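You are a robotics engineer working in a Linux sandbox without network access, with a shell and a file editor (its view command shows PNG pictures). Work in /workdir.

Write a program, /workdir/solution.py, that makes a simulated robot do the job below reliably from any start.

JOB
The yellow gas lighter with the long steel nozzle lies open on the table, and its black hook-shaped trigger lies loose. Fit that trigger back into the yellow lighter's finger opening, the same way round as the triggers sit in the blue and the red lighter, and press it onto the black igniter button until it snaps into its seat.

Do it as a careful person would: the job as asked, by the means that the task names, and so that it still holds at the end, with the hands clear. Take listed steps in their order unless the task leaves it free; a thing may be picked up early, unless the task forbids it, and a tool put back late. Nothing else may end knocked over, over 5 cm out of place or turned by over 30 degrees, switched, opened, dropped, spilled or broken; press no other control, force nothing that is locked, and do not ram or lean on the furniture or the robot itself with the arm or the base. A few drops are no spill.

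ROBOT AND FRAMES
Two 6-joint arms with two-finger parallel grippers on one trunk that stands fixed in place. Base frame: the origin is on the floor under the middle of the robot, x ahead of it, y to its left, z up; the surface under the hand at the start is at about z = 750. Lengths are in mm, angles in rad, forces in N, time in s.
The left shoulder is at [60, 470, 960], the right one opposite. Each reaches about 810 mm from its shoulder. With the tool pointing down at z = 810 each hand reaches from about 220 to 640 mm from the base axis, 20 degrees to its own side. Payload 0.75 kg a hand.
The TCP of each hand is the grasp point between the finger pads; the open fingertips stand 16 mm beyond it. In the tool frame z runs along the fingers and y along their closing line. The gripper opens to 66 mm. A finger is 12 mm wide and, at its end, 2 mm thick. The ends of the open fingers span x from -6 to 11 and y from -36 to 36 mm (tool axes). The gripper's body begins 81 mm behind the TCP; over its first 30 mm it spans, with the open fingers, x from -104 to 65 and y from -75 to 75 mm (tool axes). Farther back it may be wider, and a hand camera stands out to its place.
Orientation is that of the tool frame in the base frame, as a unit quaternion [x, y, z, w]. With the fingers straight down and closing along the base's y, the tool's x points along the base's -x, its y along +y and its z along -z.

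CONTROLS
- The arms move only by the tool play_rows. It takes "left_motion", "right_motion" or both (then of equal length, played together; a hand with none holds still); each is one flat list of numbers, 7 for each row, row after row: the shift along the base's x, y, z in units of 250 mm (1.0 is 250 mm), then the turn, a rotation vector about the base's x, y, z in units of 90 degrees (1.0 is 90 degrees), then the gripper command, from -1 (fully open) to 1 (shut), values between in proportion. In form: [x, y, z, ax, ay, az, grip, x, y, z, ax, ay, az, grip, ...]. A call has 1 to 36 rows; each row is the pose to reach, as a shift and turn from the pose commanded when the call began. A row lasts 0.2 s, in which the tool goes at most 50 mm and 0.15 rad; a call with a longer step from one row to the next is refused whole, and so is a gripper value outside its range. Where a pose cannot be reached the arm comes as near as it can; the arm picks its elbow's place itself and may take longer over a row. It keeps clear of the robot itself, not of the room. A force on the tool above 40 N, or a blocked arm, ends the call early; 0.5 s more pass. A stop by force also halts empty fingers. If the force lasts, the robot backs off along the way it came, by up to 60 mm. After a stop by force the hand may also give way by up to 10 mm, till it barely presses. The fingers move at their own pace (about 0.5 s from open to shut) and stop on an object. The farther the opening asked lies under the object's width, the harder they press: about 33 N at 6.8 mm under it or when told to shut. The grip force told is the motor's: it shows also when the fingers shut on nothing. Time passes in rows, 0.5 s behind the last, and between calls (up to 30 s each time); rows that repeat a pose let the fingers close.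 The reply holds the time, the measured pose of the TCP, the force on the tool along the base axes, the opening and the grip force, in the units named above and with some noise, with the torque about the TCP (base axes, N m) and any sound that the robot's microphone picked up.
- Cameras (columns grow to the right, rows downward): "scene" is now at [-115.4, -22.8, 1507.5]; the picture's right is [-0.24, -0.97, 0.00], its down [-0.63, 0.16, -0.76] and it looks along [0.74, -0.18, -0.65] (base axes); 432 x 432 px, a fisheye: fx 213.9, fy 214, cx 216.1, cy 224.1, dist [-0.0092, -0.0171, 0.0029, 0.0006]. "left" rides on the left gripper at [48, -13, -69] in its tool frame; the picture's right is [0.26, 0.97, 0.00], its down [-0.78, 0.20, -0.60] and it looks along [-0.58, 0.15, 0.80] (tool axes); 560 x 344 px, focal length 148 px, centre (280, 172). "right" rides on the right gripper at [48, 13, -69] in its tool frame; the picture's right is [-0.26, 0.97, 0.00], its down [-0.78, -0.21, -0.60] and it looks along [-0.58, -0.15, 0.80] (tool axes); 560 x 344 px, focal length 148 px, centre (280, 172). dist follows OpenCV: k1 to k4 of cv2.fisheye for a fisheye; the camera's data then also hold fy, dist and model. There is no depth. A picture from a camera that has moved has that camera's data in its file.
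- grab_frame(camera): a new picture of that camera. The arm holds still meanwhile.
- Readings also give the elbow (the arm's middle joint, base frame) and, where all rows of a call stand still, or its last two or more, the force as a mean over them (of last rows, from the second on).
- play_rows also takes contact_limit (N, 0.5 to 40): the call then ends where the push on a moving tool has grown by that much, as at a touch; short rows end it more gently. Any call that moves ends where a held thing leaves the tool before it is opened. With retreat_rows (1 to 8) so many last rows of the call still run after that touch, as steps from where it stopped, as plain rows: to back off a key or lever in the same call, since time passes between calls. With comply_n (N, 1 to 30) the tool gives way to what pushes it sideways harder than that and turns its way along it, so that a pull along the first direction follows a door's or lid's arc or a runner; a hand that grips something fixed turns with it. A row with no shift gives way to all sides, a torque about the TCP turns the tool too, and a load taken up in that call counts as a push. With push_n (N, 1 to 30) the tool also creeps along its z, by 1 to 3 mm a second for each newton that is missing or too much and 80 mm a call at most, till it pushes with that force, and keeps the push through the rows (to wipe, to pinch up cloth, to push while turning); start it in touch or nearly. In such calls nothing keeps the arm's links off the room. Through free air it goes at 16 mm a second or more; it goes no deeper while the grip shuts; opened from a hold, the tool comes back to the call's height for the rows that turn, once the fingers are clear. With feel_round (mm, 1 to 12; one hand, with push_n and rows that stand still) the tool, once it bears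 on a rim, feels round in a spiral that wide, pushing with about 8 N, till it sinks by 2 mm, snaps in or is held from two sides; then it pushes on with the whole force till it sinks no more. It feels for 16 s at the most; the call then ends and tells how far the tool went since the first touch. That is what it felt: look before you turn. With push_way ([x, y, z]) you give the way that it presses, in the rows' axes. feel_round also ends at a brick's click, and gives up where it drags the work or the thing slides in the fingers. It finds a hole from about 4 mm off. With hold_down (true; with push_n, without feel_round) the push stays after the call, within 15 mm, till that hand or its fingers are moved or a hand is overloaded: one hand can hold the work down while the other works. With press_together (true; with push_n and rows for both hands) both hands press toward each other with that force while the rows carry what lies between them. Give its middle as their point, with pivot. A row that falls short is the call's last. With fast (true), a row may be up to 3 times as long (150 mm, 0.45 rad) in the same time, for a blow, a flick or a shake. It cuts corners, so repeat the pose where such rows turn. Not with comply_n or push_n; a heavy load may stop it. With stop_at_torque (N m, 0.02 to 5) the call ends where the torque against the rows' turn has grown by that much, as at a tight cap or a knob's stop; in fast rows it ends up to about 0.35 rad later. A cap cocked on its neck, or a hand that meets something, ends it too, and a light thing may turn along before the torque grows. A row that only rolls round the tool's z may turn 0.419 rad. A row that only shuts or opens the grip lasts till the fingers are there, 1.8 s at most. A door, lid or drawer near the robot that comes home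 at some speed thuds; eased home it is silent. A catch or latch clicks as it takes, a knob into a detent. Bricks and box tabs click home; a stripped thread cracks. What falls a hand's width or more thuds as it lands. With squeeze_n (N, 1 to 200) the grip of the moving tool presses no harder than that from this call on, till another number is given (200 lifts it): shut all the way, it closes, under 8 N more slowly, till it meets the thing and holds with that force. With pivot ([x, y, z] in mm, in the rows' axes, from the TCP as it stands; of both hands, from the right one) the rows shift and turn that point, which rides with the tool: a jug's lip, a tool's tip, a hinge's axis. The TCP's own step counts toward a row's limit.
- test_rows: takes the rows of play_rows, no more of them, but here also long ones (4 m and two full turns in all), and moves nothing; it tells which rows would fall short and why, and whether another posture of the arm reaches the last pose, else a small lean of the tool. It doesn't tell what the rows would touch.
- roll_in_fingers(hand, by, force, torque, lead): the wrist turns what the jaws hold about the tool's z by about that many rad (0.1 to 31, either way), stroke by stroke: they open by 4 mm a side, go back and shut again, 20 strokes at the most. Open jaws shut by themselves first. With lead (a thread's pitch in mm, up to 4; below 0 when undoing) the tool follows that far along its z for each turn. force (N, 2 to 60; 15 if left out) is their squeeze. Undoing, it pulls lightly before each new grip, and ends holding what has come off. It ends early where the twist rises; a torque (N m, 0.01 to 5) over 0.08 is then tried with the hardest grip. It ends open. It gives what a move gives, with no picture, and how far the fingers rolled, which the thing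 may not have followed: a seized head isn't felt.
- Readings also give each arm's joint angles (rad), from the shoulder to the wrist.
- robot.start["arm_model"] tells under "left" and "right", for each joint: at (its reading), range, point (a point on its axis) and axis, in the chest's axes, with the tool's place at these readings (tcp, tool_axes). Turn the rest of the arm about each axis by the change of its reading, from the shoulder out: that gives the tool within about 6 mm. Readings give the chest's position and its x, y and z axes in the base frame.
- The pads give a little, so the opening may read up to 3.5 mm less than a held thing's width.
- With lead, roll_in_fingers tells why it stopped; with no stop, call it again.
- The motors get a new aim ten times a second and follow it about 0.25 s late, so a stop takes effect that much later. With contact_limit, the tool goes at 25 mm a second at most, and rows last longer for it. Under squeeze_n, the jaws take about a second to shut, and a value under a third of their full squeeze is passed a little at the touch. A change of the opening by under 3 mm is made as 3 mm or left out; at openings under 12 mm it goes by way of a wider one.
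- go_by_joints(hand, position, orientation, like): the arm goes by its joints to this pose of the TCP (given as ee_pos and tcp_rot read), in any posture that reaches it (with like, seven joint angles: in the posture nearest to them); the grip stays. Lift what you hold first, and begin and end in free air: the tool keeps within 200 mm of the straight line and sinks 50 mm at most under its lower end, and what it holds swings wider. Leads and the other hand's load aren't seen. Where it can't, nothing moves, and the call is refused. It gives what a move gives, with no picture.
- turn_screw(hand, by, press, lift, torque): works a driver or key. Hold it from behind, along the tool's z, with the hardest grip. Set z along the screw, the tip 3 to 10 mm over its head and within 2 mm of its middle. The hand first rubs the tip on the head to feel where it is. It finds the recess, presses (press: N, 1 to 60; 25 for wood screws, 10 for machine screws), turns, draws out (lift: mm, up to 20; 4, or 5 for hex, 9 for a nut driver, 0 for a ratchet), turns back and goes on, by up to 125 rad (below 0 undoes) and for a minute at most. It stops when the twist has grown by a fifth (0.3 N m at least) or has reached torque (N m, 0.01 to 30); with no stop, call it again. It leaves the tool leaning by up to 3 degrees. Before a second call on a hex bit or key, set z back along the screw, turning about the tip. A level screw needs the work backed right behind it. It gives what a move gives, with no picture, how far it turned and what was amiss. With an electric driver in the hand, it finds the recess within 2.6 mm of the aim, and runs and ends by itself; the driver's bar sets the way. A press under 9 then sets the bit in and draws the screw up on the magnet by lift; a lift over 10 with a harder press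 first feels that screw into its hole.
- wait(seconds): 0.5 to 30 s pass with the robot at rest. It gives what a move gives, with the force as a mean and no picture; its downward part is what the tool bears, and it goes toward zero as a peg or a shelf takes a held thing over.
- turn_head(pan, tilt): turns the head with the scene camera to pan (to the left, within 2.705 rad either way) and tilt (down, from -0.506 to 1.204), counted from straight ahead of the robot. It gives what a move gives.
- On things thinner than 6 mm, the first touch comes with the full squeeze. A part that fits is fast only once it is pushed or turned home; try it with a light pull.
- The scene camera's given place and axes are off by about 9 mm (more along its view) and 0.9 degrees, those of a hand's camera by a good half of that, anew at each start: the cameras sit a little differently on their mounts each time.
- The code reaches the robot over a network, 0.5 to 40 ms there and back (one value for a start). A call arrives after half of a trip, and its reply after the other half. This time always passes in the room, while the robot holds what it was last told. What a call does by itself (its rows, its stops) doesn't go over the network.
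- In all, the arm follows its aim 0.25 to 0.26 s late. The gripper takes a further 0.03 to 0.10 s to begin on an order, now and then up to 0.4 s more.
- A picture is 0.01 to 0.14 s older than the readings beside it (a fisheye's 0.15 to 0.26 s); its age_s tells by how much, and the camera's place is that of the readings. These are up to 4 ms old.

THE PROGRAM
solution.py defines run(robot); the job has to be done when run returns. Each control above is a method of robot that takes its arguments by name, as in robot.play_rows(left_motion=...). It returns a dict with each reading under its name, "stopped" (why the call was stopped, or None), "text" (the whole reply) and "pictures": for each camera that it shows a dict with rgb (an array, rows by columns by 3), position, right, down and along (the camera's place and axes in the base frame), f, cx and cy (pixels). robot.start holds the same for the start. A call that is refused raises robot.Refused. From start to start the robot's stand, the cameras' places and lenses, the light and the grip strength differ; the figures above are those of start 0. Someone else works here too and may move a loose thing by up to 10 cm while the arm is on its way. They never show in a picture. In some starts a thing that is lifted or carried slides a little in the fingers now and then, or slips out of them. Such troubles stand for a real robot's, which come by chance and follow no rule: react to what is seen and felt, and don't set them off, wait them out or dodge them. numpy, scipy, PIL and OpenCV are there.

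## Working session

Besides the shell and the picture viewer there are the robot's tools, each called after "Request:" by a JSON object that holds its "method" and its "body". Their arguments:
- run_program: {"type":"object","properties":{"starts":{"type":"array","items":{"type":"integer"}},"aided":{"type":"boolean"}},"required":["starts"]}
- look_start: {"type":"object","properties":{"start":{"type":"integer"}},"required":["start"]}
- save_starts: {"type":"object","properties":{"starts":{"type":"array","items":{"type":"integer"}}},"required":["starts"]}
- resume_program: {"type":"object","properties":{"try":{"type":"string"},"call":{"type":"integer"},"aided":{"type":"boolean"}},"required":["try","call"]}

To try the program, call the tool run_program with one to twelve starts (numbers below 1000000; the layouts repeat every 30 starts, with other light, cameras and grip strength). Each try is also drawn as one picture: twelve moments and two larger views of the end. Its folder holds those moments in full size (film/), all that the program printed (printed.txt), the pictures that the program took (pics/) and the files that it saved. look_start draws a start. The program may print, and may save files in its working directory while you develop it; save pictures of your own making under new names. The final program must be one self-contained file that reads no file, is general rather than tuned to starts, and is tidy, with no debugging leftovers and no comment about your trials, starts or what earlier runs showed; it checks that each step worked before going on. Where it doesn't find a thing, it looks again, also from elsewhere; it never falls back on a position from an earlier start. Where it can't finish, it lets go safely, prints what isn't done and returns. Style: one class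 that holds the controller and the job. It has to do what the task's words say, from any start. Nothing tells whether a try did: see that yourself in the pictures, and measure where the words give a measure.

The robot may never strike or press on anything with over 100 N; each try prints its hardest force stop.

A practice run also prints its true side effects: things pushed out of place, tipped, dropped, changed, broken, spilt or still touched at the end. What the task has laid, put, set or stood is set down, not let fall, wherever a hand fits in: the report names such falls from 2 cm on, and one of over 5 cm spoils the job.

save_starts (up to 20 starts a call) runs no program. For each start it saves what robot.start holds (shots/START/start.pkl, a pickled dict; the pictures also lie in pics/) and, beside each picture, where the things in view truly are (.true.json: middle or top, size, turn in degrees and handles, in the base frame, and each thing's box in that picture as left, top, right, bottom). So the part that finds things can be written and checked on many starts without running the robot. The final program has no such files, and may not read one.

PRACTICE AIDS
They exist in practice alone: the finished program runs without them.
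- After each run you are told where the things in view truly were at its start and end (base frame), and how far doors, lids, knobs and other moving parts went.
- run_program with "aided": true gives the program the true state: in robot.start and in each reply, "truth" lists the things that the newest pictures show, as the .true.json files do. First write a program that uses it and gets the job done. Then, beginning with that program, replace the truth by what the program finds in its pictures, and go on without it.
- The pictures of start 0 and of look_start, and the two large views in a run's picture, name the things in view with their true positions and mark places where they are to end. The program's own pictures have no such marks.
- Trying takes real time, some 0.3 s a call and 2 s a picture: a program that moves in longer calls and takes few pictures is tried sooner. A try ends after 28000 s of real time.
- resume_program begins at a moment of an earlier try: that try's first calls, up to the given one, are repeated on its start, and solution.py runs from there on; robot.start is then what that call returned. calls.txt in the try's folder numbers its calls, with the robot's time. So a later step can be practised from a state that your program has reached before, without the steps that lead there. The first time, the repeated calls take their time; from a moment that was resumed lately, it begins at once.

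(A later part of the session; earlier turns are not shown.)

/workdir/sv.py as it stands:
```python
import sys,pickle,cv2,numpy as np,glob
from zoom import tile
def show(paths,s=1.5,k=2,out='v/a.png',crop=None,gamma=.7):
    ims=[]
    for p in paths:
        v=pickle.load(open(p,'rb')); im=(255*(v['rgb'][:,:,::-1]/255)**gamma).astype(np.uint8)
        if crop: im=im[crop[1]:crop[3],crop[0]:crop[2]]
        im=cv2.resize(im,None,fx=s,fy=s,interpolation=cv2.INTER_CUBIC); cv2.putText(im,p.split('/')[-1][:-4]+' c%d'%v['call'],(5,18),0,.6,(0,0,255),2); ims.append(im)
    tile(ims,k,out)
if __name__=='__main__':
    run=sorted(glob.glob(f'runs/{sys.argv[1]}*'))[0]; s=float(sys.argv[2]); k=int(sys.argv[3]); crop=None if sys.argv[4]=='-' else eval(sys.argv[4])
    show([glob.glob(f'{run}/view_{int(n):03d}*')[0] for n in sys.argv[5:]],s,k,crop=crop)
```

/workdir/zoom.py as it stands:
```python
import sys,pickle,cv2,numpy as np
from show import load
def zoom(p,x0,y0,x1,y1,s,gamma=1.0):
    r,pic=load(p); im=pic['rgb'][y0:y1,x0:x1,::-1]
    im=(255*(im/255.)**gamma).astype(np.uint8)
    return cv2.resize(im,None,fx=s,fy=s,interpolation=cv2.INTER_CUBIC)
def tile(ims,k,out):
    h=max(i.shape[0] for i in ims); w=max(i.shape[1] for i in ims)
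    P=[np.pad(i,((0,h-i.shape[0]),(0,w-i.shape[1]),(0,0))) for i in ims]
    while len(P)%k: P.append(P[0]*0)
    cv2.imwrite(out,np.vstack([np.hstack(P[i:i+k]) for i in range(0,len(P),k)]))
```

```bash
cd /workdir; ls; ls src runs; cat src/arm.py
```

```text
__pycache__
an3.py
an4.py
an5.py
an6.py
crop.py
e1.py
e2.py
e3.py
fing.pkl
fing.py
geo.py
hull.py
lib.py
lig.pkl
ligfit.py
mk.sh
ov.py
pics
plot.py
refit_t.py
runs
sfm.py
sfm_L.pkl
shots
show.py
solution.py
src
start0
sv.py
sv2.py
t1.py
t2.py
t3.py
t4.py
t5.py
t6.py
t7.py
trig.pkl
trig.py
v
views_L.pkl
vis.py
zoom.py
runs:
002_start1
004_start6
005_start20
006_start20
006_start5
007_start0
008_start0
009_start0
010_start0
011_start0
012_start0
013_start0
014_start0
015_start0
016_start0
017_start0
018_start0
019_start0
020_start0
021_start0
022_start0
023_start0
024_start0
025_start0
025_start12
025_start2
025_start4
025_start8
026_start0
027_start0
028_start0

src:
arm.py
dbg.py
head.py
x1.py
x10.py
x11.py
x12.py
x2.py
x3.py
x4.py
x5.py
x6.py
x7.py
x8.py
x9.py
xc.py
xd.py
class Unfinished(Exception):
    """A step failed in a way that trying again doesn't mend."""


class TriggerFitter:
    """The controller of both arms and the job."""

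    def __init__(self, robot):
        self.robot = robot
        self.state = dict(robot.start)
        self.chain = {hand: self.read_chain(robot.start, hand) for hand in HANDS}
        self.mount = dict(MOUNT)
        self.opening = {hand: OPEN for hand in HANDS}
        self.lead = {hand: np.zeros(6) for hand in HANDS}  # how far each joint's aim is ahead of the joint
        self.sounds = []

    # Kinematics

    @staticmethod
    def read_chain(start, hand):
        model = start["arm_model"][hand]
        chest = frame(start["chest position"], turn(rotvec(np.transpose(start["chest axes"]))))
        return dict(at=np.array(model["at"])[JOINTS], range=np.array(model["range"])[JOINTS],
                    point=apply(chest, np.array(model["point"])[JOINTS]),
                    axis=unit(np.array(model["axis"])[JOINTS] @ chest[:3, :3].T),
                    tip=chest @ frame(model["tcp"], turn(rotvec(np.transpose(model["tool_axes"])))) @ TIP)

    def forward(self, hand, angles):
        """The hand's pose and its Jacobian at these joint angles."""
        chain, link = self.chain[hand], np.eye(4)
        axes, points = np.zeros((6, 3)), np.zeros((6, 3))
        for i, rotation in enumerate(turn(chain["axis"] * (angles - chain["at"])[:, None])):
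            axes[i], points[i] = link[:3, :3] @ chain["axis"][i], apply(link, chain["point"][i])
            link = link @ frame(chain["point"][i] - rotation @ chain["point"][i], rotation)
        pose = link @ chain["tip"]
        return pose, np.vstack([np.cross(axes, pose[:3, 3] - points).T, axes.T])

    def inverse(self, hand, goal, angles, free=ALL_JOINTS):
        """Joint angles for a pose, and what they leave of the way. With few joints free, the place comes first."""
        weights = np.repeat([1, 200 if all(free) else 8], 3)
        low, high = self.chain[hand]["range"].T
        for _ in range(40):
            pose, jacobian = self.forward(hand, angles)
            miss = gap(pose, goal)
            jacobian = jacobian * weights[:, None] * free
            step = np.linalg.solve(jacobian.T @ jacobian + 4 * np.eye(6), jacobian.T @ (miss * weights))
            before, angles = angles, np.clip(angles + step / max(1, np.abs(step).max() / 0.3), low, high)
            if size(angles - before) < 1e-5:
                break
        return angles, miss

    def pose(self, hand):
        return frame(self.state[hand + "_ee_pos"], Rotation.from_quat(self.state[hand + "_tcp_rot"]).as_matrix()) @ TIP

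    def angles(self, hand):
        """Joint angles, refined by the finer reading of the hand's place."""
        angles = np.array(self.state[hand + "_joint angles"])[JOINTS]
        pose, jacobian = self.forward(hand, angles)
        weights = 1 / np.array([0.1] * 3 + [7e-4] * 3)
        system = np.vstack([jacobian * weights[:, None], np.eye(6) / 6e-4])
        return angles + np.linalg.lstsq(system, np.r_[gap(pose, self.pose(hand)) * weights, np.zeros(6)], rcond=None)[0]

    def width(self, hand):
        return self.state[hand + "_grip_width"]

    def force(self, hand):
        return np.array(self.state[hand + "_ft_force"])

    # Motion

    def note(self, reply):
        self.state.update(reply)
        return reply

    def rows(self, hand, aims):
        """Rows through the joint aims after the first, which is the present one."""
        poses = [self.forward(hand, aim)[0] @ inv(TIP) for aim in aims]
        steps = [gap(poses[0], pose) / np.repeat([250, np.pi / 2], 3) for pose in poses[1:]]
        return [float(x) for step in steps for x in np.r_[step, 1 - 2 * self.opening[hand] / OPEN]]

    def play(self, hand, path, **options):
        """Take the joints along a path, aiming far enough ahead to overcome their friction.

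        The aim of a joint that is to rest is eased back, so that it doesn't creep on.
        """
        start = self.angles(hand)
        lead, way = self.lead[hand], np.zeros(6)
        aims = [start + lead]
        resting = np.abs(np.array(path) - start).max(0) < 4e-4
        for here, there in zip([start] + path, path):
            moving = np.abs(there - here) > 2e-4
            way = np.where(moving & ~resting, np.sign(there - here), way)
            needed = np.where(resting, np.clip(lead, -0.4 * PLAY, 0.4 * PLAY), np.where(lead * way < PLAY, way * PLAY, lead))
            if abs(needed - lead)[SHOULDER] > PLAY[SHOULDER]:
                aims.append(here + needed)
            lead = needed
            aims.append(there + lead)
        aims.append(aims[-1])
        reply = self.note(self.robot.play_rows(**{hand + "_motion": self.rows(hand, aims)}, **options))
        end = self.angles(hand)
        lead = aims[-1] - end
        slid = ((end - start) * way > 1.5e-3) | (np.abs(np.array(path) - start).max(0) > 4 * PLAY)
        self.lead[hand] = np.where(slid, way * np.clip(lead * way, 0.3 * PLAY, PLAY), np.clip(lead, -3 * PLAY, 3 * PLAY))
        return reply

    def move(self, hand, goal, pace=20, free=ALL_JOINTS, **options):
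        """A straight move, by pace mm a row."""
        while True:
            start, angles = self.pose(hand), self.angles(hand)
            step = gap(start, goal)
            count = int(np.ceil(max(size(step[:3]) / pace, size(step[3:]) / 0.09, 1)))
            path = []
            for k in range(1, min(count, 28) + 1):
                angles, _ = self.inverse(hand, advance(start, step * k / count), angles, free)
                path.append(angles)
            reply = self.play(hand, path, **options)
            if count <= 28 or reply["stopped"]:
                return reply

    def settle(self, hand, goal, tolerance=(0.4, 0.7), tries=8):
        """Correct the last millimetres with as few joints as will do: the wrist sticks least, the shoulder most."""
        def within(miss, share):
            return size(miss[:2]) < share * tolerance[0] and abs(miss[2]) < tolerance[1] and size(miss[3:]) < share * 0.04

        for _ in range(tries):
            if within(gap(self.pose(hand), goal), 1):
                return True
            free = next(free for free in JOINT_SETS
                        if all(free) or within(self.inverse(hand, goal, self.angles(hand), free)[1], 0.8))
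            self.move(hand, goal, 4, free)
        return within(gap(self.pose(hand), goal), 1)

    def grip(self, hand, opening, **options):
        self.opening[hand] = opening
        self.note(self.robot.play_rows(**{hand + "_motion": self.rows(hand, [self.angles(hand)] * 4)}, **options))
        return self.width(hand)

    # Seeing

    def look(self, hand):
        return channels(self.note(self.robot.grab_frame(camera=hand))["pictures"][hand]["rgb"])

    def eye(self, hand):
        return self.pose(hand) @ self.mount[hand]

    def hidden(self, hand):
        return finger_mask(self.mount[hand], self.width(hand))
```

```bash
cd /workdir; cat src/head.py
```

```text
"""Fit the loose trigger into the open yellow gas lighter and press it into its seat.

Lengths are in mm and angles in rad. Poses are 4 x 4 matrices. The pose of a hand is
that of the point between its fingertips, with the tool's axes.
"""
import cv2
import numpy as np
from scipy.ndimage import gaussian_filter1d, map_coordinates
from scipy.spatial.transform import Rotation


def turn(vector):
    return Rotation.from_rotvec(vector).as_matrix()


def rotvec(matrix):
    return Rotation.from_matrix(matrix).as_rotvec()


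def frame(position=(0, 0, 0), rotation=np.eye(3)):
    pose = np.eye(4)
    pose[:3, :3], pose[:3, 3] = rotation, position
    return pose


def shift(x=0, y=0, z=0):
    return frame((x, y, z))


def spin(x=0, y=0, z=0):
    """A turn by a rotation vector in degrees."""
    return frame(rotation=turn(np.radians([x, y, z])))


def inv(pose):
    return frame(-pose[:3, :3].T @ pose[:3, 3], pose[:3, :3].T)


def apply(pose, points):
    return np.asarray(points, float) @ pose[:3, :3].T + pose[:3, 3]


def coords(pose):
    return np.r_[pose[:3, 3], rotvec(pose[:3, :3])]


def gap(start, goal):
    """Shift and turn, along the base axes, that lead from one pose to another."""
    return np.r_[goal[:3, 3] - start[:3, 3], rotvec(goal[:3, :3] @ start[:3, :3].T)]


def advance(pose, step):
    return frame(pose[:3, 3] + step[:3], turn(step[3:]) @ pose[:3, :3])


def unit(vectors):
    return vectors / (np.linalg.norm(vectors, axis=-1, keepdims=True) + 1e-12)


def size(vector):
    return float(np.linalg.norm(vector))


# The robot.
HANDS = ("left", "right")
TABLE = 750.0
TIP = shift(3.3, 0, 16.6)  # fingertips in the tool frame
DOWN = spin(y=180)
OPEN = 66.0
JOINTS = [0, 1, 3, 4, 5, 6]
SHOULDER = 1
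ALL_JOINTS = (1, 1, 1, 1, 1, 1)
JOINT_SETS = ((0, 0, 0, 1, 1, 1), (0, 0, 1, 1, 1, 1), (1, 0, 1, 1, 1, 1), ALL_JOINTS)  # from fine to coarse
PLAY = np.array([1.8, 19.0, 4.0, 1.2, 1.8, 2.0]) * 1e-3  # lead that overcomes a joint's friction
FOCAL, CENTRE, PICTURE = 148.2, np.array([279.5, 171.5]), (344, 560)
MOUNT = {
    "left": frame((44.6, -12.6, -86.4), turn(rotvec([[0.2563, -0.7759, -0.5765], [0.9666, 0.2055, 0.1532], [0, -0.5965, 0.8026]]))),
    "right": frame((44.6, 12.6, -86.4), turn(rotvec([[-0.2563, -0.7759, -0.5765], [0.9666, -0.2055, -0.1532], [0, -0.5965, 0.8026]]))),
}
FINGER_NEAR, FINGER_FAR = np.array([5.11, 0.2, 0.09]), np.array([-5.08, 0.21, -0.13])
NEAR_RISE, FAR_RISE = np.array([0.206, 0.422, -1]), np.array([-0.343, 0.089, -1])

# Weights of red, green, blue and clipped brightness that rise from a thing to its surroundings.
YELLOW, BLACK, BLACK_ON_YELLOW, FINGER = (-1, 1, 0, 0), (-0.45, 1, 0, 0), (0.7, 0.3, 0, 0), (0, 0, 0, 1)

# Shapes are upright walls: (corners counter-clockwise, closed, foot, top, colour).
# The lighter's frame lies on the table under its middle, with x toward the nozzle.
LIGHTER_RIM = [
    ([(-134.7, -2.6), (-135.4, -8.2), (-135.4, -14.1), (-133.4, -18.8), (-129.6, -21.4), (-124, -22.4),
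      (-112, -22.9), (-98, -22.8), (-81, -21.7)], False, 5, 9, YELLOW),
    ([(-70, -20.6), (-58, -20.7), (-46, -20.6), (-34.1, -19.7), (-22, -18.4), (-9.9, -16.9), (-0.7, -15.6),
      (0.5, -12.8), (2, -12.3), (13, -12.1)], False, 8.3, 9, YELLOW),
    ([(13, 1.8), (-2.4, 1.9), (-5.4, 3.1), (-7.8, 8.1), (-10.3, 13.4), (-14.3, 17.5), (-18.9, 20), (-25, 21.5),
      (-31.8, 21.9), (-44.2, 21.4), (-57.8, 20.2), (-74.1, 18.3), (-90.1, 16.4), (-106, 13.9), (-120.2, 10.8),
      (-130.4, 8.1), (-133.9, 5.3), (-135.4, 0)], False, 7.5, 9, YELLOW),
    ([(22, -10.3), (90, -9.9)], False, 9.6, 10.2, YELLOW),
    ([(90, 0.2), (22, 0)], False, 7.8, 10.3, YELLOW),
]
LIGHTER_INSIDE = [
    ([(-48.7, 16.9), (-45.6, 18), (-36, 18.3), (-27.3, 18.5), (-21.6, 17.3), (-17.1, 15), (-13.4, 11.1)],
     False, 7.3, 9.2, YELLOW),
    ([(-51.7, 8.8), (-50.9, 12.8), (-49.5, 16.4)], False, 2.7, 4.6, YELLOW),
    ([(-14.8, -6), (-24.9, -7.5), (-35.5, -9.2), (-41.8, -9.3), (-45.9, -8.2)], False, 1.6, 4.6, YELLOW),
]
# The trigger's frame lies at half its height, with x from the stubs toward the blade's end.
TRIGGER_WALLS = [
    ([(-11.9, 11.7), (-13, 7.3), (-13.1, 2.9), (-12.6, -2.7), (-10.4, -6.4), (-8, -10.2), (5.2, -10.2), (0.9, -5.7),
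      (-0.5, -2), (-1.3, 3.8), (-0.9, 11.1), (-3, 12.3)], True, -2.9, 2.9, BLACK),
    ([(-3.5, 11.7), (-0.9, 10), (0.4, 14), (-0.5, 15), (-1.8, 14.6)], True, -2.45, 2.45, BLACK),
    ([(-8, -10.2), (-8, -13), (20, -12.9), (20.1, -10.4)], True, -3.4, 3.4, BLACK),
    ([(-23.5, -0.2), (-23.6, -3.8), (-10.7, -3.8), (-10.7, -0.1)], True, -1.85, 1.85, BLACK),
    ([(-17.5, 3.8), (-17.5, 1.4), (-12.4, 1.4), (-12.4, 3.9)], True, -1.85, 1.85, BLACK),
]
TRIGGER_REST = 4.0  # height of its frame when it lies on the table
SEAT = shift(-33.05, 1.9, 9.0)  # the fitted trigger in the lighter's frame


def edge_table(rows, solids=()):
    rows = np.array(rows)
    return dict(point=rows[:, :3], along=rows[:, 3:6], face1=rows[:, 6:9], face2=rows[:, 9:12],
                colour=rows[:, 12:], solids=solids)


def wall_edges(walls, pitch):
    """Points on the edges of walls, each with its direction and the two faces that meet in it."""
    rows = []
    for corners, closed, foot, top, colour in walls:
        corners = np.array(corners, float)
        normals = []
        for a, b in zip(corners, np.roll(corners, -1, 0) if closed else corners[1:]):
            along = unit(b - a)
            normals.append(np.array([along[1], -along[0], 0]))
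            count = max(1, round(size(b - a) / pitch))
            for share in (np.arange(count) + 0.5) / count:
                for z, cap in ((foot, -1), (top, 1)):
                    rows.append(np.r_[a + share * (b - a), z, along, 0, normals[-1], 0, 0, cap, colour])
        for i in range(len(normals) if closed else 0):
            if np.cross(normals[i - 1], normals[i])[2] > 0.3:
                for z in np.linspace(foot, top, 5)[1:-1]:
                    rows.append(np.r_[corners[i], z, 0, 0, 1, normals[i - 1], normals[i], colour])
    return edge_table(rows, [(np.array(c, float), foot, top) for c, closed, foot, top, _ in walls if closed])


def finger_edges(width):
    lines = ((FINGER_NEAR, NEAR_RISE, np.linspace(3, 42, 20), (1, 0, 0.206), (0, 1, 0.422)),
             (FINGER_NEAR, FINGER_FAR - FINGER_NEAR, np.linspace(0.25, 0.75, 4), (0, -1, 0), (0, 0, 1)),
             (FINGER_FAR, FAR_RISE, np.linspace(3, 62, 24), (0, -1, -0.089), (-1, 0, 0.343)))
    rows = []
    for side in (-1, 1):
        for corner, along, places, face1, face2 in lines:
            for place in places:
                parts = np.array([corner + place * along + (0, width / 2, 0), unit(along), face1, face2])
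                rows.append(np.r_[(parts * (1, side, 1)).ravel(), FINGER])
    return edge_table(rows)


RIM = wall_edges(LIGHTER_RIM, 1.5)
LIGHTER = wall_edges(LIGHTER_RIM + LIGHTER_INSIDE, 1.5)
TRIGGER = wall_edges(TRIGGER_WALLS, 0.8)


def project(points):
    return points[..., :2] / np.maximum(points[..., 2:], 1e-3) * FOCAL + CENTRE


def silhouette(model, pose, scale=1):
    """Mask of the model's solids at a pose in the camera's frame."""
    mask = np.zeros((PICTURE[0] * scale, PICTURE[1] * scale), np.uint8)
    for corners, foot, top in model["solids"]:
        low, high = (project(apply(pose, np.c_[corners, np.full(len(corners), z)])) for z in (foot, top))
        sides = [np.array([low[i - 1], low[i], high[i], high[i - 1]]) for i in range(len(corners))]
        for face in [low, high] + sides:
            fine = np.clip((face + 0.5) * scale - 0.5, -1e4, 1e4) * 16
            cv2.fillPoly(mask, [np.round(fine).astype(np.int32)], 1, shift=4)
    return mask


def finger_mask(mount, width):
    mask = np.zeros(PICTURE, np.uint8)
    hull = np.array([FINGER_NEAR, FINGER_FAR, FINGER_FAR + 70 * FAR_RISE, FINGER_NEAR + 60 * NEAR_RISE,
                     (25, 35, -50), (21, 0, -60), (5, 45, -60)]) + (0, width / 2, 0)
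    for side in (-1, 1):
        pixels = np.clip(project(apply(inv(mount), hull * (1, side, 1))), -3000, 3000)
        cv2.fillConvexPoly(mask, cv2.convexHull(np.round(pixels).astype(np.int32)), 1)
    return cv2.dilate(mask, np.ones((7, 7)))


def sample(mask, pixels):
    index = np.round(pixels).astype(int).clip(0, np.array(mask.shape[1::-1]) - 1)
    return mask[index[..., 1], index[..., 0]]


def outline(model, pose, hidden):
    """The model's visible outline: indices of its points, their pixels and outward normals."""
    eye = inv(pose)[:3, 3] - model["point"]
    index = np.flatnonzero((eye * model["face1"]).sum(1) * (eye * model["face2"]).sum(1) < 0)
    points = model["point"][index]
    seen = apply(pose, points)
    pixels = project(seen)
    along = project(apply(pose, points + 0.01 * model["along"][index])) - pixels
    outward = project(apply(pose, points + 0.01 * (model["face1"] + model["face2"])[index])) - pixels
    normals = unit(along[:, ::-1] * (1, -1))
    normals *= np.sign((normals * outward).sum(1))[:, None]
    keep = (seen[:, 2] > 10) & (np.abs(pixels - CENTRE) < CENTRE - 3).all(1) & (sample(hidden, pixels) == 0)
    if model["solids"]:
        mask = silhouette(model, pose, 4)
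        for distance in (0.5, 1.2, 2):
            keep &= sample(mask, (pixels + distance * normals + 0.5) * 4 - 0.5) == 0
    return index[keep], pixels[keep], normals[keep]


def find_edges(image, pixels, normals, colours, reach):
    """Offset along each normal to the steepest rise of the weighted colour, and that steepness."""
    steps = np.arange(-reach - 1, reach + 1.01, 0.25)
    rays = pixels[:, None] + steps[:, None] * normals[:, None]
    profile = sum(colours[:, k, None] * map_coordinates(image[..., k], [rays[..., 1], rays[..., 0]], order=1, mode="nearest")
                  for k in range(4))
    slope = 4 * gaussian_filter1d(profile, 2.5, axis=1, order=1)
    rows = np.arange(len(pixels))
    peak = 4 + (slope[:, 4:-4] * (1 - 0.3 * (steps[4:-4] / reach) ** 2)).argmax(1)
    for _ in range(2):
        peak = np.clip(peak + np.sign(slope[rows[:, None], peak[:, None] + (0, -1, 1)].argmax(1).choose((0, -1, 1))),
                       1, len(steps) - 2)
    before, at, after = (slope[rows, peak + k] for k in (-1, 0, 1))
    return steps[peak] + 0.25 * np.clip(0.5 * (before - after) / np.minimum(before - 2 * at + after, -1e-9), -1, 1), at


def fit(image, hidden, model, prior, spread, reaches, pose=None, pivot=np.eye(4)):
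    """Pose of a model in the camera's frame that lays its outline on the picture's edges.

    spread is the prior's uncertainty (mm and degrees) about the pivot, in the model's axes.
    Also returns the share and the number of outline points that lie on an edge.
    """
    pose = prior if pose is None else pose
    stiffness = 1 / np.r_[spread[:3], np.radians(spread[3:])] ** 2
    for reach in list(reaches) + [None]:
        index, pixels, normals = outline(model, pose, hidden)
        if len(index) < 10:
            return pose, 0.0, 0
        offsets, slopes = find_edges(image, pixels, normals, model["colour"][index], reach or 2)
        if reach is None:
            good = (slopes > 4) & (np.abs(offsets) < 0.7)
            return pose, good.mean(), int(good.sum())
        points = apply(inv(pivot), model["point"][index])
        jacobian = np.array([((project(apply(pose @ pivot @ advance(np.eye(4), step), points)) - pixels) * normals).sum(1)
                             for step in 1e-5 * np.eye(6)]).T / 1e-5
        weights = (slopes > 4) / (1 + (4 * offsets / reach) ** 2) / max(0.5, reach / 4) ** 2
        drift = coords(inv(prior @ pivot) @ pose @ pivot)
        step = np.linalg.solve(jacobian.T @ (jacobian * weights[:, None]) + np.diag(stiffness),
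                               jacobian.T @ (weights * offsets) - stiffness * drift)
        pose = pose @ pivot @ advance(np.eye(4), step) @ inv(pivot)


def channels(rgb):
    rgb = np.asarray(rgb, np.float32)
    return np.dstack([rgb, np.minimum(rgb.max(2), 140)])


def find_mount(image, hand, width):
    """Place of a hand's camera, from the edges of its open fingers."""
    eye = MOUNT[hand]
    pose, share, _ = fit(image, np.zeros(PICTURE, np.uint8), finger_edges(width), inv(eye), (4.5, 3, 4.5, 0.3, 0.3, 0.3),
                         (35, 25, 12, 6, 3, 2, 2), pivot=frame(eye[:3, 3]))
    return inv(pose), share


def plan_view(layer, hidden, eye, height, pitch):
    """A layer of the picture laid on the plane at this height above the table, and the corner of that map."""
    corner = eye[:2, 3] + eye[:2, 2] * (eye[2, 3] - TABLE) * 0.5
    radius = np.clip(1.6 * (eye[2, 3] - TABLE), 200, 420)
    corner = corner - radius
    x, y = np.meshgrid(*(start + np.arange(0, 2 * radius, pitch) for start in corner))
    seen = apply(inv(eye), np.dstack([x, y, np.full_like(x, TABLE + height)]))
    pixels = project(seen).astype(np.float32)
    valid = (seen[..., 2] > 10) & (np.abs(pixels - CENTRE) < CENTRE).all(2) & (sample(hidden, pixels) == 0)
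    plan = cv2.remap(layer.astype(np.float32), pixels[..., 0], pixels[..., 1], cv2.INTER_LINEAR)
    return np.where(valid, plan, 0).astype(np.float32), corner


def candidates(layer, hidden, eye, shape, height, pitch, count=3):
    """Poses on the table at which a shape fits the bright parts of a layer best.

    shape is a list of (polygon, filled), drawn in order about its own origin.
    """
    plan, corner = plan_view(layer, hidden, eye, height, pitch)
    half = int(max(np.linalg.norm(polygon, axis=1).max() for polygon, _ in shape) / pitch) + 6
    yaws = np.arange(0, 360, 7.5)
    best, best_yaw = np.full(plan.shape, -1, np.float32), np.zeros(plan.shape)
    for yaw in yaws:
        inside = np.zeros((2 * half + 1, 2 * half + 1), np.uint8)
        for polygon, filled in shape:
            corners = np.array(polygon) @ spin(z=yaw)[:2, :2].T / pitch + half
            cv2.fillPoly(inside, [np.round(corners * 16).astype(np.int32)], 255 * filled, cv2.LINE_AA, 4)
        inside = inside / np.float32(255)
        around = cv2.dilate(inside, np.ones((7, 7))) - inside
        score = cv2.filter2D(plan, -1, inside / inside.sum() - around / around.sum(), borderType=cv2.BORDER_CONSTANT)
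        best_yaw[score > best] = yaw
        best = np.maximum(best, score)
    found = []
    for _ in range(count):
        row, column = np.unravel_index(best.argmax(), best.shape)
        if best[row, column] < 0.25:
            break
        found.append(shift(*(corner + pitch * np.array([column, row])), TABLE) @ spin(z=best_yaw[row, column]))
        cv2.circle(best, (int(column), int(row)), half // 2, -1, -1)
    return found


def darkness(image):
    level = image @ np.float32(BLACK) + 0.5 * np.ptp(image[..., :3], axis=2)
    return np.clip(2.0 - 2.5 * level / np.percentile(level, 75), 0, 1)


def yellowness(image):
    red, green, blue = image[..., 0], image[..., 1], image[..., 2]
    return np.clip(6 * (green - blue) / (red + 20) - 0.5, 0, 1) * (red > green)


LIGHTER_MIDDLE = shift(-62, 0, 0)
LIGHTER_SHAPE = [(apply(inv(LIGHTER_MIDDLE), np.c_[polygon, np.zeros(len(polygon))])[:, :2], filled) for polygon, filled in
                 ((sum((wall[0] for wall in LIGHTER_RIM[:3]), []), True), (sum((wall[0] for wall in LIGHTER_INSIDE[::-1]), []), False))]
TRIGGER_SHAPE = [(np.array(wall[0]), True) for wall in TRIGGER_WALLS]
LIGHTER_PIVOT = shift(-40, 0, 9)


YELLOW_SPOTS = [(-40, -15, 5), (-30, -14, 5), (-22, -13, 5), (-62, 15, 6), (-70, 14, 6), (-80, 13, 6)]
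IGNITER_SPOTS = [(-64, 5.5, 11), (-68, 5.5, 11), (-72, 5.5, 11)]


def fit_lighter(image, hidden, eye, guess):
    """The lighter's pose near a guess and the number of edge points that bear it out, or None."""
    prior = inv(eye) @ guess
    pose, _, _ = fit(image, hidden, RIM, prior, (10, 10, 4, 0.5, 0.5, 5), (10, 7, 5, 4), pivot=LIGHTER_PIVOT)
    pose, share, count = fit(image, hidden, LIGHTER, prior, (10, 10, 10, 2.3, 2.3, 4), (4, 3, 2, 2, 1.5), pose, LIGHTER_PIVOT)
    yellow, igniter = (project(apply(pose, spots)) for spots in (YELLOW_SPOTS, IGNITER_SPOTS))
    in_view = (np.abs(igniter - CENTRE) < CENTRE).all() and not sample(hidden, igniter).any()
    looks_right = np.sort(sample(yellowness(image), yellow))[-3] > 0.5 and sample(darkness(image), igniter).mean() > 0.3
    return (eye @ pose, count) if share > 0.7 and count > 80 and in_view and looks_right else None


def fit_trigger(image, hidden, eye, guess, spread=(6, 6, 6, 2, 2, 8)):
    """The trigger's pose near a guess and the number of edge points that bear it out, or None."""
    pose, share, count = fit(image, hidden, TRIGGER, inv(eye) @ guess, spread, (4, 3, 3, 2, 2, 1.5, 1.5))
    return (eye @ pose, count) if share > 0.87 and count > 90 else None


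def best(fits):
    return max(filter(None, fits), key=lambda found: found[1], default=(None, 0))[0]


def find_lighter(image, hidden, eye):
    return best(fit_lighter(image, hidden, eye, place @ inv(LIGHTER_MIDDLE))
                for place in candidates(yellowness(image), hidden, eye, LIGHTER_SHAPE, 7, 3))


def find_trigger(image, hidden, eye):
    return best(fit_trigger(image, hidden, eye, place @ shift(z=TRIGGER_REST))
                for place in candidates(darkness(image), hidden, eye, TRIGGER_SHAPE, 5, 1.3))
```

```bash
cd /workdir/src; cat dbg.py xc.py xd.py x11.py x12.py; cat mk.sh; cat sv.py; tail -30 ../runs/028_start0/calls.txt
```

```text
import pickle
np.set_printoptions(precision=2, suppress=True, linewidth=170)
def deg(T): return np.r_[T[:3,3], np.degrees(rotvec(T[:3,:3]))]
class Dbg(TriggerFitter):
    def __init__(s, robot, saved=None):
        s.n=0; s.verbose=True; s.calls=0
        if saved:
            d=pickle.load(open(saved,'rb')); s.__dict__.update(d); s.robot=robot; s.state.update(robot.start)
        else: super().__init__(robot)
    def note(s, reply):
        s.calls+=1
        extra=[l for l in reply.get('text','').split('\n') if not l.startswith(('time_s','left_','right_','chest','head pan'))]
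        if extra and 'pictures' not in reply or reply.get('stopped') or any('sound' in l.lower() or 'click' in l for l in extra): print('   call',s.calls,'TEXT',extra,reply.get('stopped'))
        return super().note(reply)
    def keep(s,tag):
        pickle.dump({k:v for k,v in s.__dict__.items() if k!='robot'},open(f'state_{tag}.pkl','wb')); print('KEPT',tag,'after call',s.calls)
    def look(s,hand,tag=''):
        im=super().look(hand); s.n+=1
        pickle.dump(dict(rgb=im[...,:3].astype(np.uint8),hand=hand,pose=s.pose(hand),mount=s.mount[hand],width=s.width(hand),truth=s.state.get('truth'),call=s.calls,other=s.pose('left' if hand=='right' else 'right')),open(f'view_{s.n:03d}_{hand}.pkl','wb'))
        return im
    def true(s,name):
        c=[t for t in s.state.get('truth',[]) if t['name']==name and t['centre'][1]>-200]
        return c[0] if c else None
    def say(s,hand,goal=None,tag=''):
        e=gap(goal,s.pose(hand)) if goal is not None else np.zeros(6)
        print(f'{s.calls:3d}',tag,hand,s.pose(hand)[:3,3],'err',e[:3],np.degrees(e[3:]),'F',s.force(hand),'w',s.width(hand),'lead',(s.lead[hand]*1e3).round(1))
    def rows(s,hand,aims):
        s.aims=aims; return super().rows(hand,aims)
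    def play(s,hand,path,**o):
        q=s.angles(hand); l=s.lead[hand].copy(); r=super().play(hand,path,**o)
        s.__dict__.setdefault('plays',[]).append(dict(hand=hand,q0=q,path=np.array(path),aims=np.array(s.aims),q1=s.angles(hand),lead=l,F=np.r_[s.force(hand),s.state[hand+'_ft_torque']],call=s.calls,t=s.state['time_s']))
        pickle.dump(s.plays,open('plays.pkl','wb')); return r

GRASP = shift(12.5, -12, -1.0) @ DOWN
class X(Dbg):
    def see_trigger(s,h,spread=(6,6,6,2,2,8)):
        im=s.look(h); eye=s.eye(h); hid=s.hidden(h)
        T=best([fit_trigger(im,hid,eye,s.T,spread)]) if s.T is not None else None
        if T is None: T=find_trigger(im,hid,eye)
        t=s.true('lighter trigger'); print('   trigger',deg(T),'in hand',deg(inv(GRASP)@inv(inv(s.pose(h))@T)),t and (t['centre'],t['yaw'],t['tilt']))
        s.T=T; return T
    def see_lighter(s,h,im=None):
        if im is None: im=s.look(h)
        eye=s.eye(h); hid=s.hidden(h)
        if getattr(s,'G',None) is not None and h=='left':
            hid=hid|cv2.dilate(silhouette(TRIGGER,inv(s.mount[h])@s.G),np.ones((5,5)))
        T=best([fit_lighter(im,hid,eye,s.L[h])]) if h in s.L else None
        if T is None: T=find_lighter(im,hid,eye); print('   searched')
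        t=s.true('gas lighter'); print('   lighter',h,deg(T),t and (t['centre'],t['yaw'],t['tilt']))
        s.L[h]=T; return T
    def see_both(s,h='left'):
        im=s.look(h); eye=s.eye(h)
        P,sh,n=fit(im,s.hidden(h),TRIGGER,inv(s.mount[h])@s.G,(1,1,.1,2,1,2),(3,2,2,1.5,1.5)); s.G=s.mount[h]@P; T=s.pose(h)@s.G
        L=s.see_lighter(h,im=im); t=s.true('lighter trigger'); b=s.true('yellow lighter igniter button'); l=s.true('gas lighter')
        tr=(np.array(t['centre'])-l['centre'],t['yaw'],t['tilt']) if t and l else None
        print('   seat err',deg(inv(L@SEAT)@T),'%.2f/%d'%(sh,n),'grasp',deg(inv(GRASP)@inv(s.G)),'true',tr,'btn',b and b['now'])
        return L
    def to_seat(s,off,h='left'): return s.L[h]@SEAT@off@inv(s.G)
    def see_lighter(s,h,im=None):
        if im is None: im=s.look(h)
        eye=s.eye(h); hid=s.hidden(h)
        if h not in s.L: s.L[h]=find_lighter(im,hid,eye); return s.L[h]
        if getattr(s,'G',None) is not None and h=='left':
            hid=hid|cv2.dilate(silhouette(TRIGGER,inv(s.mount[h])@s.G),np.ones((5,5)))
        P,sh,n=fit(im,hid,LIGHTER,inv(eye)@s.L[h],(6,6,.05,.05,.05,5),(10,7,5,4,3,2,2,1.5),pivot=LIGHTER_PIVOT); T=eye@P
        t=s.true('gas lighter'); s.verbose and print('   lighter',h,deg(T),'%.2f/%d'%(sh,n),t and (t['centre'],t['yaw'],t['tilt']))
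        s.L[h]=T; return T
    def push(s,h,d,tag='',**o):
        d=np.array(d,float); r=s.note(s.robot.play_rows(**{h+'_motion':[float(x) for k in (.5,1,1,1) for x in np.r_[d*k/250,0,0,0,1-2*s.opening[h]/OPEN]]},**o)); s.say(h,None,f'push{d}{tag}'); return r
    def tru(s,tag=''):
        t=s.true('lighter trigger'); b=s.true('yellow lighter igniter button'); l=s.true('gas lighter'); g=s.true('yellow lighter gas lever')
        if t and l:
            d=spin(z=-l['yaw'])[:3,:3]@(np.array(t['centre'])-l['centre'])
            print('   TRUE',tag,'rel',d.round(1),'yaw',t['yaw']-l['yaw']+100.7,'tilt',t['tilt'],t['foot_top_z'],'L',l['centre'],l['yaw'],l['tilt'],'btn',b and b['now'],'gas',g and g['now'])
        else: print('   TRUE none',t,l)
def rescale(P,s,p=(0,0,0)):
    return shift(*((s-1)*apply(P,p)))@P
class Y(X):
    sT=.94; sL=.975
    def loc(s,h,im,hid,model,guess,spread,reaches,scale,pivot=np.eye(4)):
        eye=s.eye(h); p=pivot[:3,3]
        P,sh,n=fit(im,hid,model,rescale(inv(eye)@guess,1/scale,p),spread,reaches,pivot=pivot)
        return eye@rescale(P,scale,p),sh,n
    def both(s,tag='',h='left',held=True):
        im=s.look(h); hid=s.hidden(h)
        T,sh,n=s.loc(h,im,hid,TRIGGER,s.pose(h)@s.G if held else s.T,(1.5,1.5,.1,2,2,4) if held else (2,2,1,5,5,5),(3,2,2,1.5,1.5),s.sT); s.T=T
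        if held: s.G=inv(s.pose(h))@T
        hid=hid|cv2.dilate(silhouette(TRIGGER,rescale(inv(s.eye(h))@T,1/s.sT)),np.ones((5,5)))
        L,sh2,n2=s.loc(h,im,hid,LIGHTER,s.L[h],(6,6,.05,.05,.05,5),(10,7,5,4,3,2,2,1.5),s.sL,LIGHTER_PIVOT); s.L[h]=L
        print(s.calls,tag,'err',deg(inv(L@SEAT)@T).round(1),'%.2f/%d %.2f/%d'%(sh,n,sh2,n2),'grasp',deg(inv(GRASP)@inv(s.G)).round(1) if held else '','F',s.force(h)); s.tru()
GRASP = shift(-6.5, 9.0, 0.5) @ spin(z=-90-8) @ DOWN
def run(robot):
    c=Y(robot,'/workdir/runs/024_start0/state_around.pkl'); h='left'; c.calls=0; c.verbose=False
    c.T=shift(387.1,17.2,755.2)@spin(-1.1,1.1,11.2)
    def trig(tag):
        im=c.look(h); c.T,sh,n=c.loc(h,im,c.hidden(h),TRIGGER,c.T,(3,3,.1,1,1,5),(3,2,2,1.5,1.5),c.sT); t=c.true('lighter trigger')
        print(tag,deg(c.T),'%.2f/%d'%(sh,n),'grasp',deg(inv(GRASP)@inv(inv(c.pose(h))@c.T)).round(1),t['centre'],t['yaw'],t['tilt'])
    c.move(h,shift(z=4)@c.pose(h),2); trig('up')
    for k in range(2): print(c.settle(h,c.T@GRASP,(.4,.4))); trig('at')
    print(c.grip(h,0)); trig('gripped'); c.G=inv(c.pose(h))@c.T
    c.move(h,shift(z=30)@c.pose(h),5); c.T=c.pose(h)@c.G; trig('lifted'); c.G=inv(c.pose(h))@c.T
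    c.L[h]=shift(333.5,109,750.7)@spin(-.3,1.2,-.8)
    c.move(h,c.to_seat(shift(6,0,20))); c.both()
    for up in (12,):
        g=c.to_seat(shift(6,0,up)@spin(z=1)); ok=c.settle(h,g); c.both(f'up{up} {ok}')
    c.keep('hover')
    for x,up in ((6,6),(6,2),(6,0),(4.5,0),(3,0),(1.5,0),(0,0),(-1,0),(0,2),(0,5)):
        g=c.to_seat(shift(x,0,up)@spin(z=1)); ok=c.settle(h,g,tries=4); c.both(f'x{x} up{up} {ok}')
        if (x,up) in ((6,0),(0,0)): c.keep(f'x{x}')
GRASP = shift(-6.5, 9.0, 0.5) @ spin(z=-90-8) @ DOWN
def run(robot):
    c=Y(robot,'/workdir/runs/027_start0/state_x6.pkl'); h='left'; r='right'; c.calls=0; c.verbose=False
    c.both()
    L0=c.L[h]; P=L0@shift(-45,0,0); g0=c.pose(h)
    for a in (-30,-60,-90):
        M=shift(x=-a/3)@frame(P[:3,3])@spin(z=a)@inv(frame(P[:3,3])); c.move(h,shift(z=.7)@M@g0); c.look(h); c.tru(a)
    l=c.true('gas lighter'); c.L[h]=M@L0@shift(-45,0,0)@spin(z=l['yaw']+90)@shift(45,0,0); c.both()
    c.move(h,shift(z=14)@c.pose(h),4); c.both(); c.both()
    l=c.true('gas lighter'); L=shift(l['centre'][0],l['centre'][1],750)@spin(z=l['yaw'])
    H=lambda x,z: L@shift(x,-5,z)@spin(y=30)@spin(z=180)@DOWN
    c.opening[r]=34
    c.move(r,shift(L[0,3],-220,880)@spin(z=45)@DOWN); c.move(r,H(135,60)); c.say(r,H(135,60)); c.look(r)
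    c.move(r,H(108,25),8); c.settle(r,H(108,25),(1,1),4); c.say(r,H(108,25)); c.look(r); c.both()
    c.keep('r')
72 71.8 s play_rows
73 72.8 s play_rows
74 72.8 s grab_frame
75 73.7 s play_rows
76 73.7 s grab_frame
77 74.7 s play_rows
78 75.6 s play_rows
79 76.5 s play_rows
80 77.5 s play_rows
81 77.5 s grab_frame
82 77.5 s grab_frame
83 79.5 s play_rows
84 79.5 s grab_frame
85 81.4 s play_rows
86 81.5 s grab_frame
87 83.4 s play_rows
88 83.4 s grab_frame
89 83.4 s grab_frame
90 85.2 s play_rows
91 85.2 s grab_frame
92 85.3 s grab_frame
93 88.1 s play_rows
94 91.6 s play_rows
95 91.6 s grab_frame
96 93.3 s play_rows
97 94.5 s play_rows
98 95.4 s play_rows
99 96.3 s play_rows
100 96.3 s grab_frame
101 96.4 s grab_framecat: mk.sh: No such file or directory
cat: sv.py: No such file or directory
```

```bash
cd /workdir; cat mk.sh sv.py; ls runs/028_start0 runs/028_start0/pics; cat runs/028_start0/printed.txt | tail -30
```

```text
#!/bin/bash
cd /workdir/src; cat "$@" > ../solution.py; python3 -m py_compile ../solution.py
import sys,pickle,cv2,numpy as np,glob
from zoom import tile
def show(paths,s=1.5,k=2,out='v/a.png',crop=None,gamma=.7):
    ims=[]
    for p in paths:
        v=pickle.load(open(p,'rb')); im=(255*(v['rgb'][:,:,::-1]/255)**gamma).astype(np.uint8)
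        if crop: im=im[crop[1]:crop[3],crop[0]:crop[2]]
        im=cv2.resize(im,None,fx=s,fy=s,interpolation=cv2.INTER_CUBIC); cv2.putText(im,p.split('/')[-1][:-4]+' c%d'%v['call'],(5,18),0,.6,(0,0,255),2); ims.append(im)
    tile(ims,k,out)
if __name__=='__main__':
    run=sorted(glob.glob(f'runs/{sys.argv[1]}*'))[0]; s=float(sys.argv[2]); k=int(sys.argv[3]); crop=None if sys.argv[4]=='-' else eval(sys.argv[4])
    show([glob.glob(f'{run}/view_{int(n):03d}*')[0] for n in sys.argv[5:]],s,k,crop=crop)
runs/028_start0:
calls.txt
film
film.png
pics
plays.pkl
printed.txt
solution.py
state_r.pkl
view_018_left.pkl
view_019_left.pkl
view_020_left.pkl
view_021_left.pkl
view_022_left.pkl
view_023_left.pkl
view_024_left.pkl
view_025_right.pkl
view_026_right.pkl
view_027_left.pkl

runs/028_start0/pics:
097_left.json
097_left.png
098_left.json
098_left.png
100_left.json
100_left.png
102_left.json
102_left.png
105_left.json
105_left.png
106_left.json
106_left.png
108_left.json
108_left.png
109_left.json
109_left.png
113_right.json
113_right.png
118_right.json
118_right.png
119_left.json
119_left.png
1  err [ 5.1  0.5 -0.6 -1.  -0.9  0.6] 0.00/0 0.96/23 grasp [ 1.6 -0.6 -0.5  0.7  0.5 -0. ] F [-4.8  8.2 -2.4]
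   TRUE  rel [-28.   4.   2.] yaw -0.29999999999999716 tilt 0 [755.0, 763.0] L [331.0, 106.0, 757.0] 0.0 0 btn -0.0 gas None
   TRUE -30 rel [-24.3   4.4   1. ] yaw -19.299999999999997 tilt 0 [755.0, 763.0] L [334.0, 92.0, 758.0] -11.0 0 btn -0.0 gas None
   TRUE -60 rel [-23.9   4.1   1. ] yaw -18.299999999999997 tilt 1 [754.0, 762.0] L [333.0, 77.0, 757.0] -42.0 0 btn -0.0 gas None
   TRUE -90 rel [-24.7   4.9   1. ] yaw 341.7 tilt 0 [754.0, 762.0] L [324.0, 67.0, 757.0] -72.0 0 btn -0.0 gas None
8  err [  7.5   0.4  -1.   -2.2  -0.9 -16. ] 0.00/0 0.57/51 grasp [ 1.6 -0.6 -0.5  0.7  0.5 -0. ] F [-8.  12.6  3.8]
   TRUE  rel [-24.7   4.9   1. ] yaw 341.7 tilt 0 [754.0, 762.0] L [324.0, 67.0, 757.0] -72.0 0 btn -0.0 gas None
10  err [  6.9   0.4   8.5  -2.1  -0.4 -16.1] 0.00/0 0.72/90 grasp [ 1.6 -0.6 -0.5  0.7  0.5 -0. ] F [-1.6  1.4 -8.8]
   TRUE  rel [-25.7   5.2  11. ] yaw 340.7 tilt 1 [764.0, 772.0] L [324.0, 67.0, 757.0] -72.0 0 btn -0.0 gas None
11  err [  7.    0.3   8.4  -2.1  -0.4 -16. ] 0.00/0 0.74/92 grasp [ 1.6 -0.6 -0.5  0.7  0.5 -0. ] F [-1.6  1.4 -8.8]
   TRUE  rel [-25.7   5.2  11. ] yaw 340.7 tilt 1 [764.0, 772.0] L [324.0, 67.0, 757.0] -72.0 0 btn -0.0 gas None
 13  right [358.82 -63.37 802.4 ] err [-2.14 -0.44 -7.6 ] [-0.15  1.34  0.23] F [-13.5 -11.2   3.1] w 33.9 lead [-0.5  5.7 -1.2  0.4  0.5 -0.6]
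 18  right [352.24 -37.82 774.06] err [-0.38 -0.56 -0.94] [-0.61  1.12  0.78] F [ -9.4 -10.8   4.4] w 33.9 lead [ 0.1  3.8  0.1 -0.4  1.8  2. ]
20  err [  9.5   0.8  12.1  -1.8  -0.7 -16. ] 0.00/0 0.73/91 grasp [ 1.6 -0.6 -0.5  0.7  0.5 -0. ] F [ 3.8 -5.3 -4.8]
   TRUE  rel [-22.5   5.2  15. ] yaw 340.7 tilt 0 [768.0, 776.0] L [324.0, 67.0, 757.0] -72.0 0 btn None gas None
KEPT r after call 20
```

View /workdir/start0/pics/000_right.png

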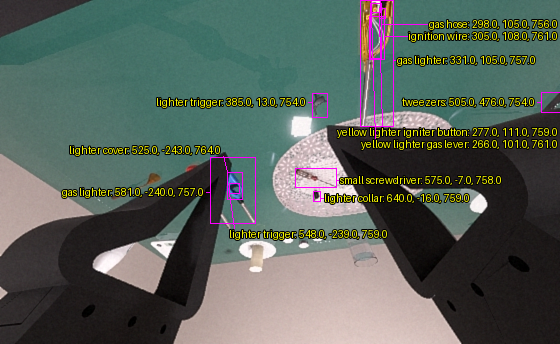

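```bash
cd /workdir; rm -f v/a.png; python3 sv.py 028 1.5 2 - 25 26 27 24
```

```text
(no output)
```

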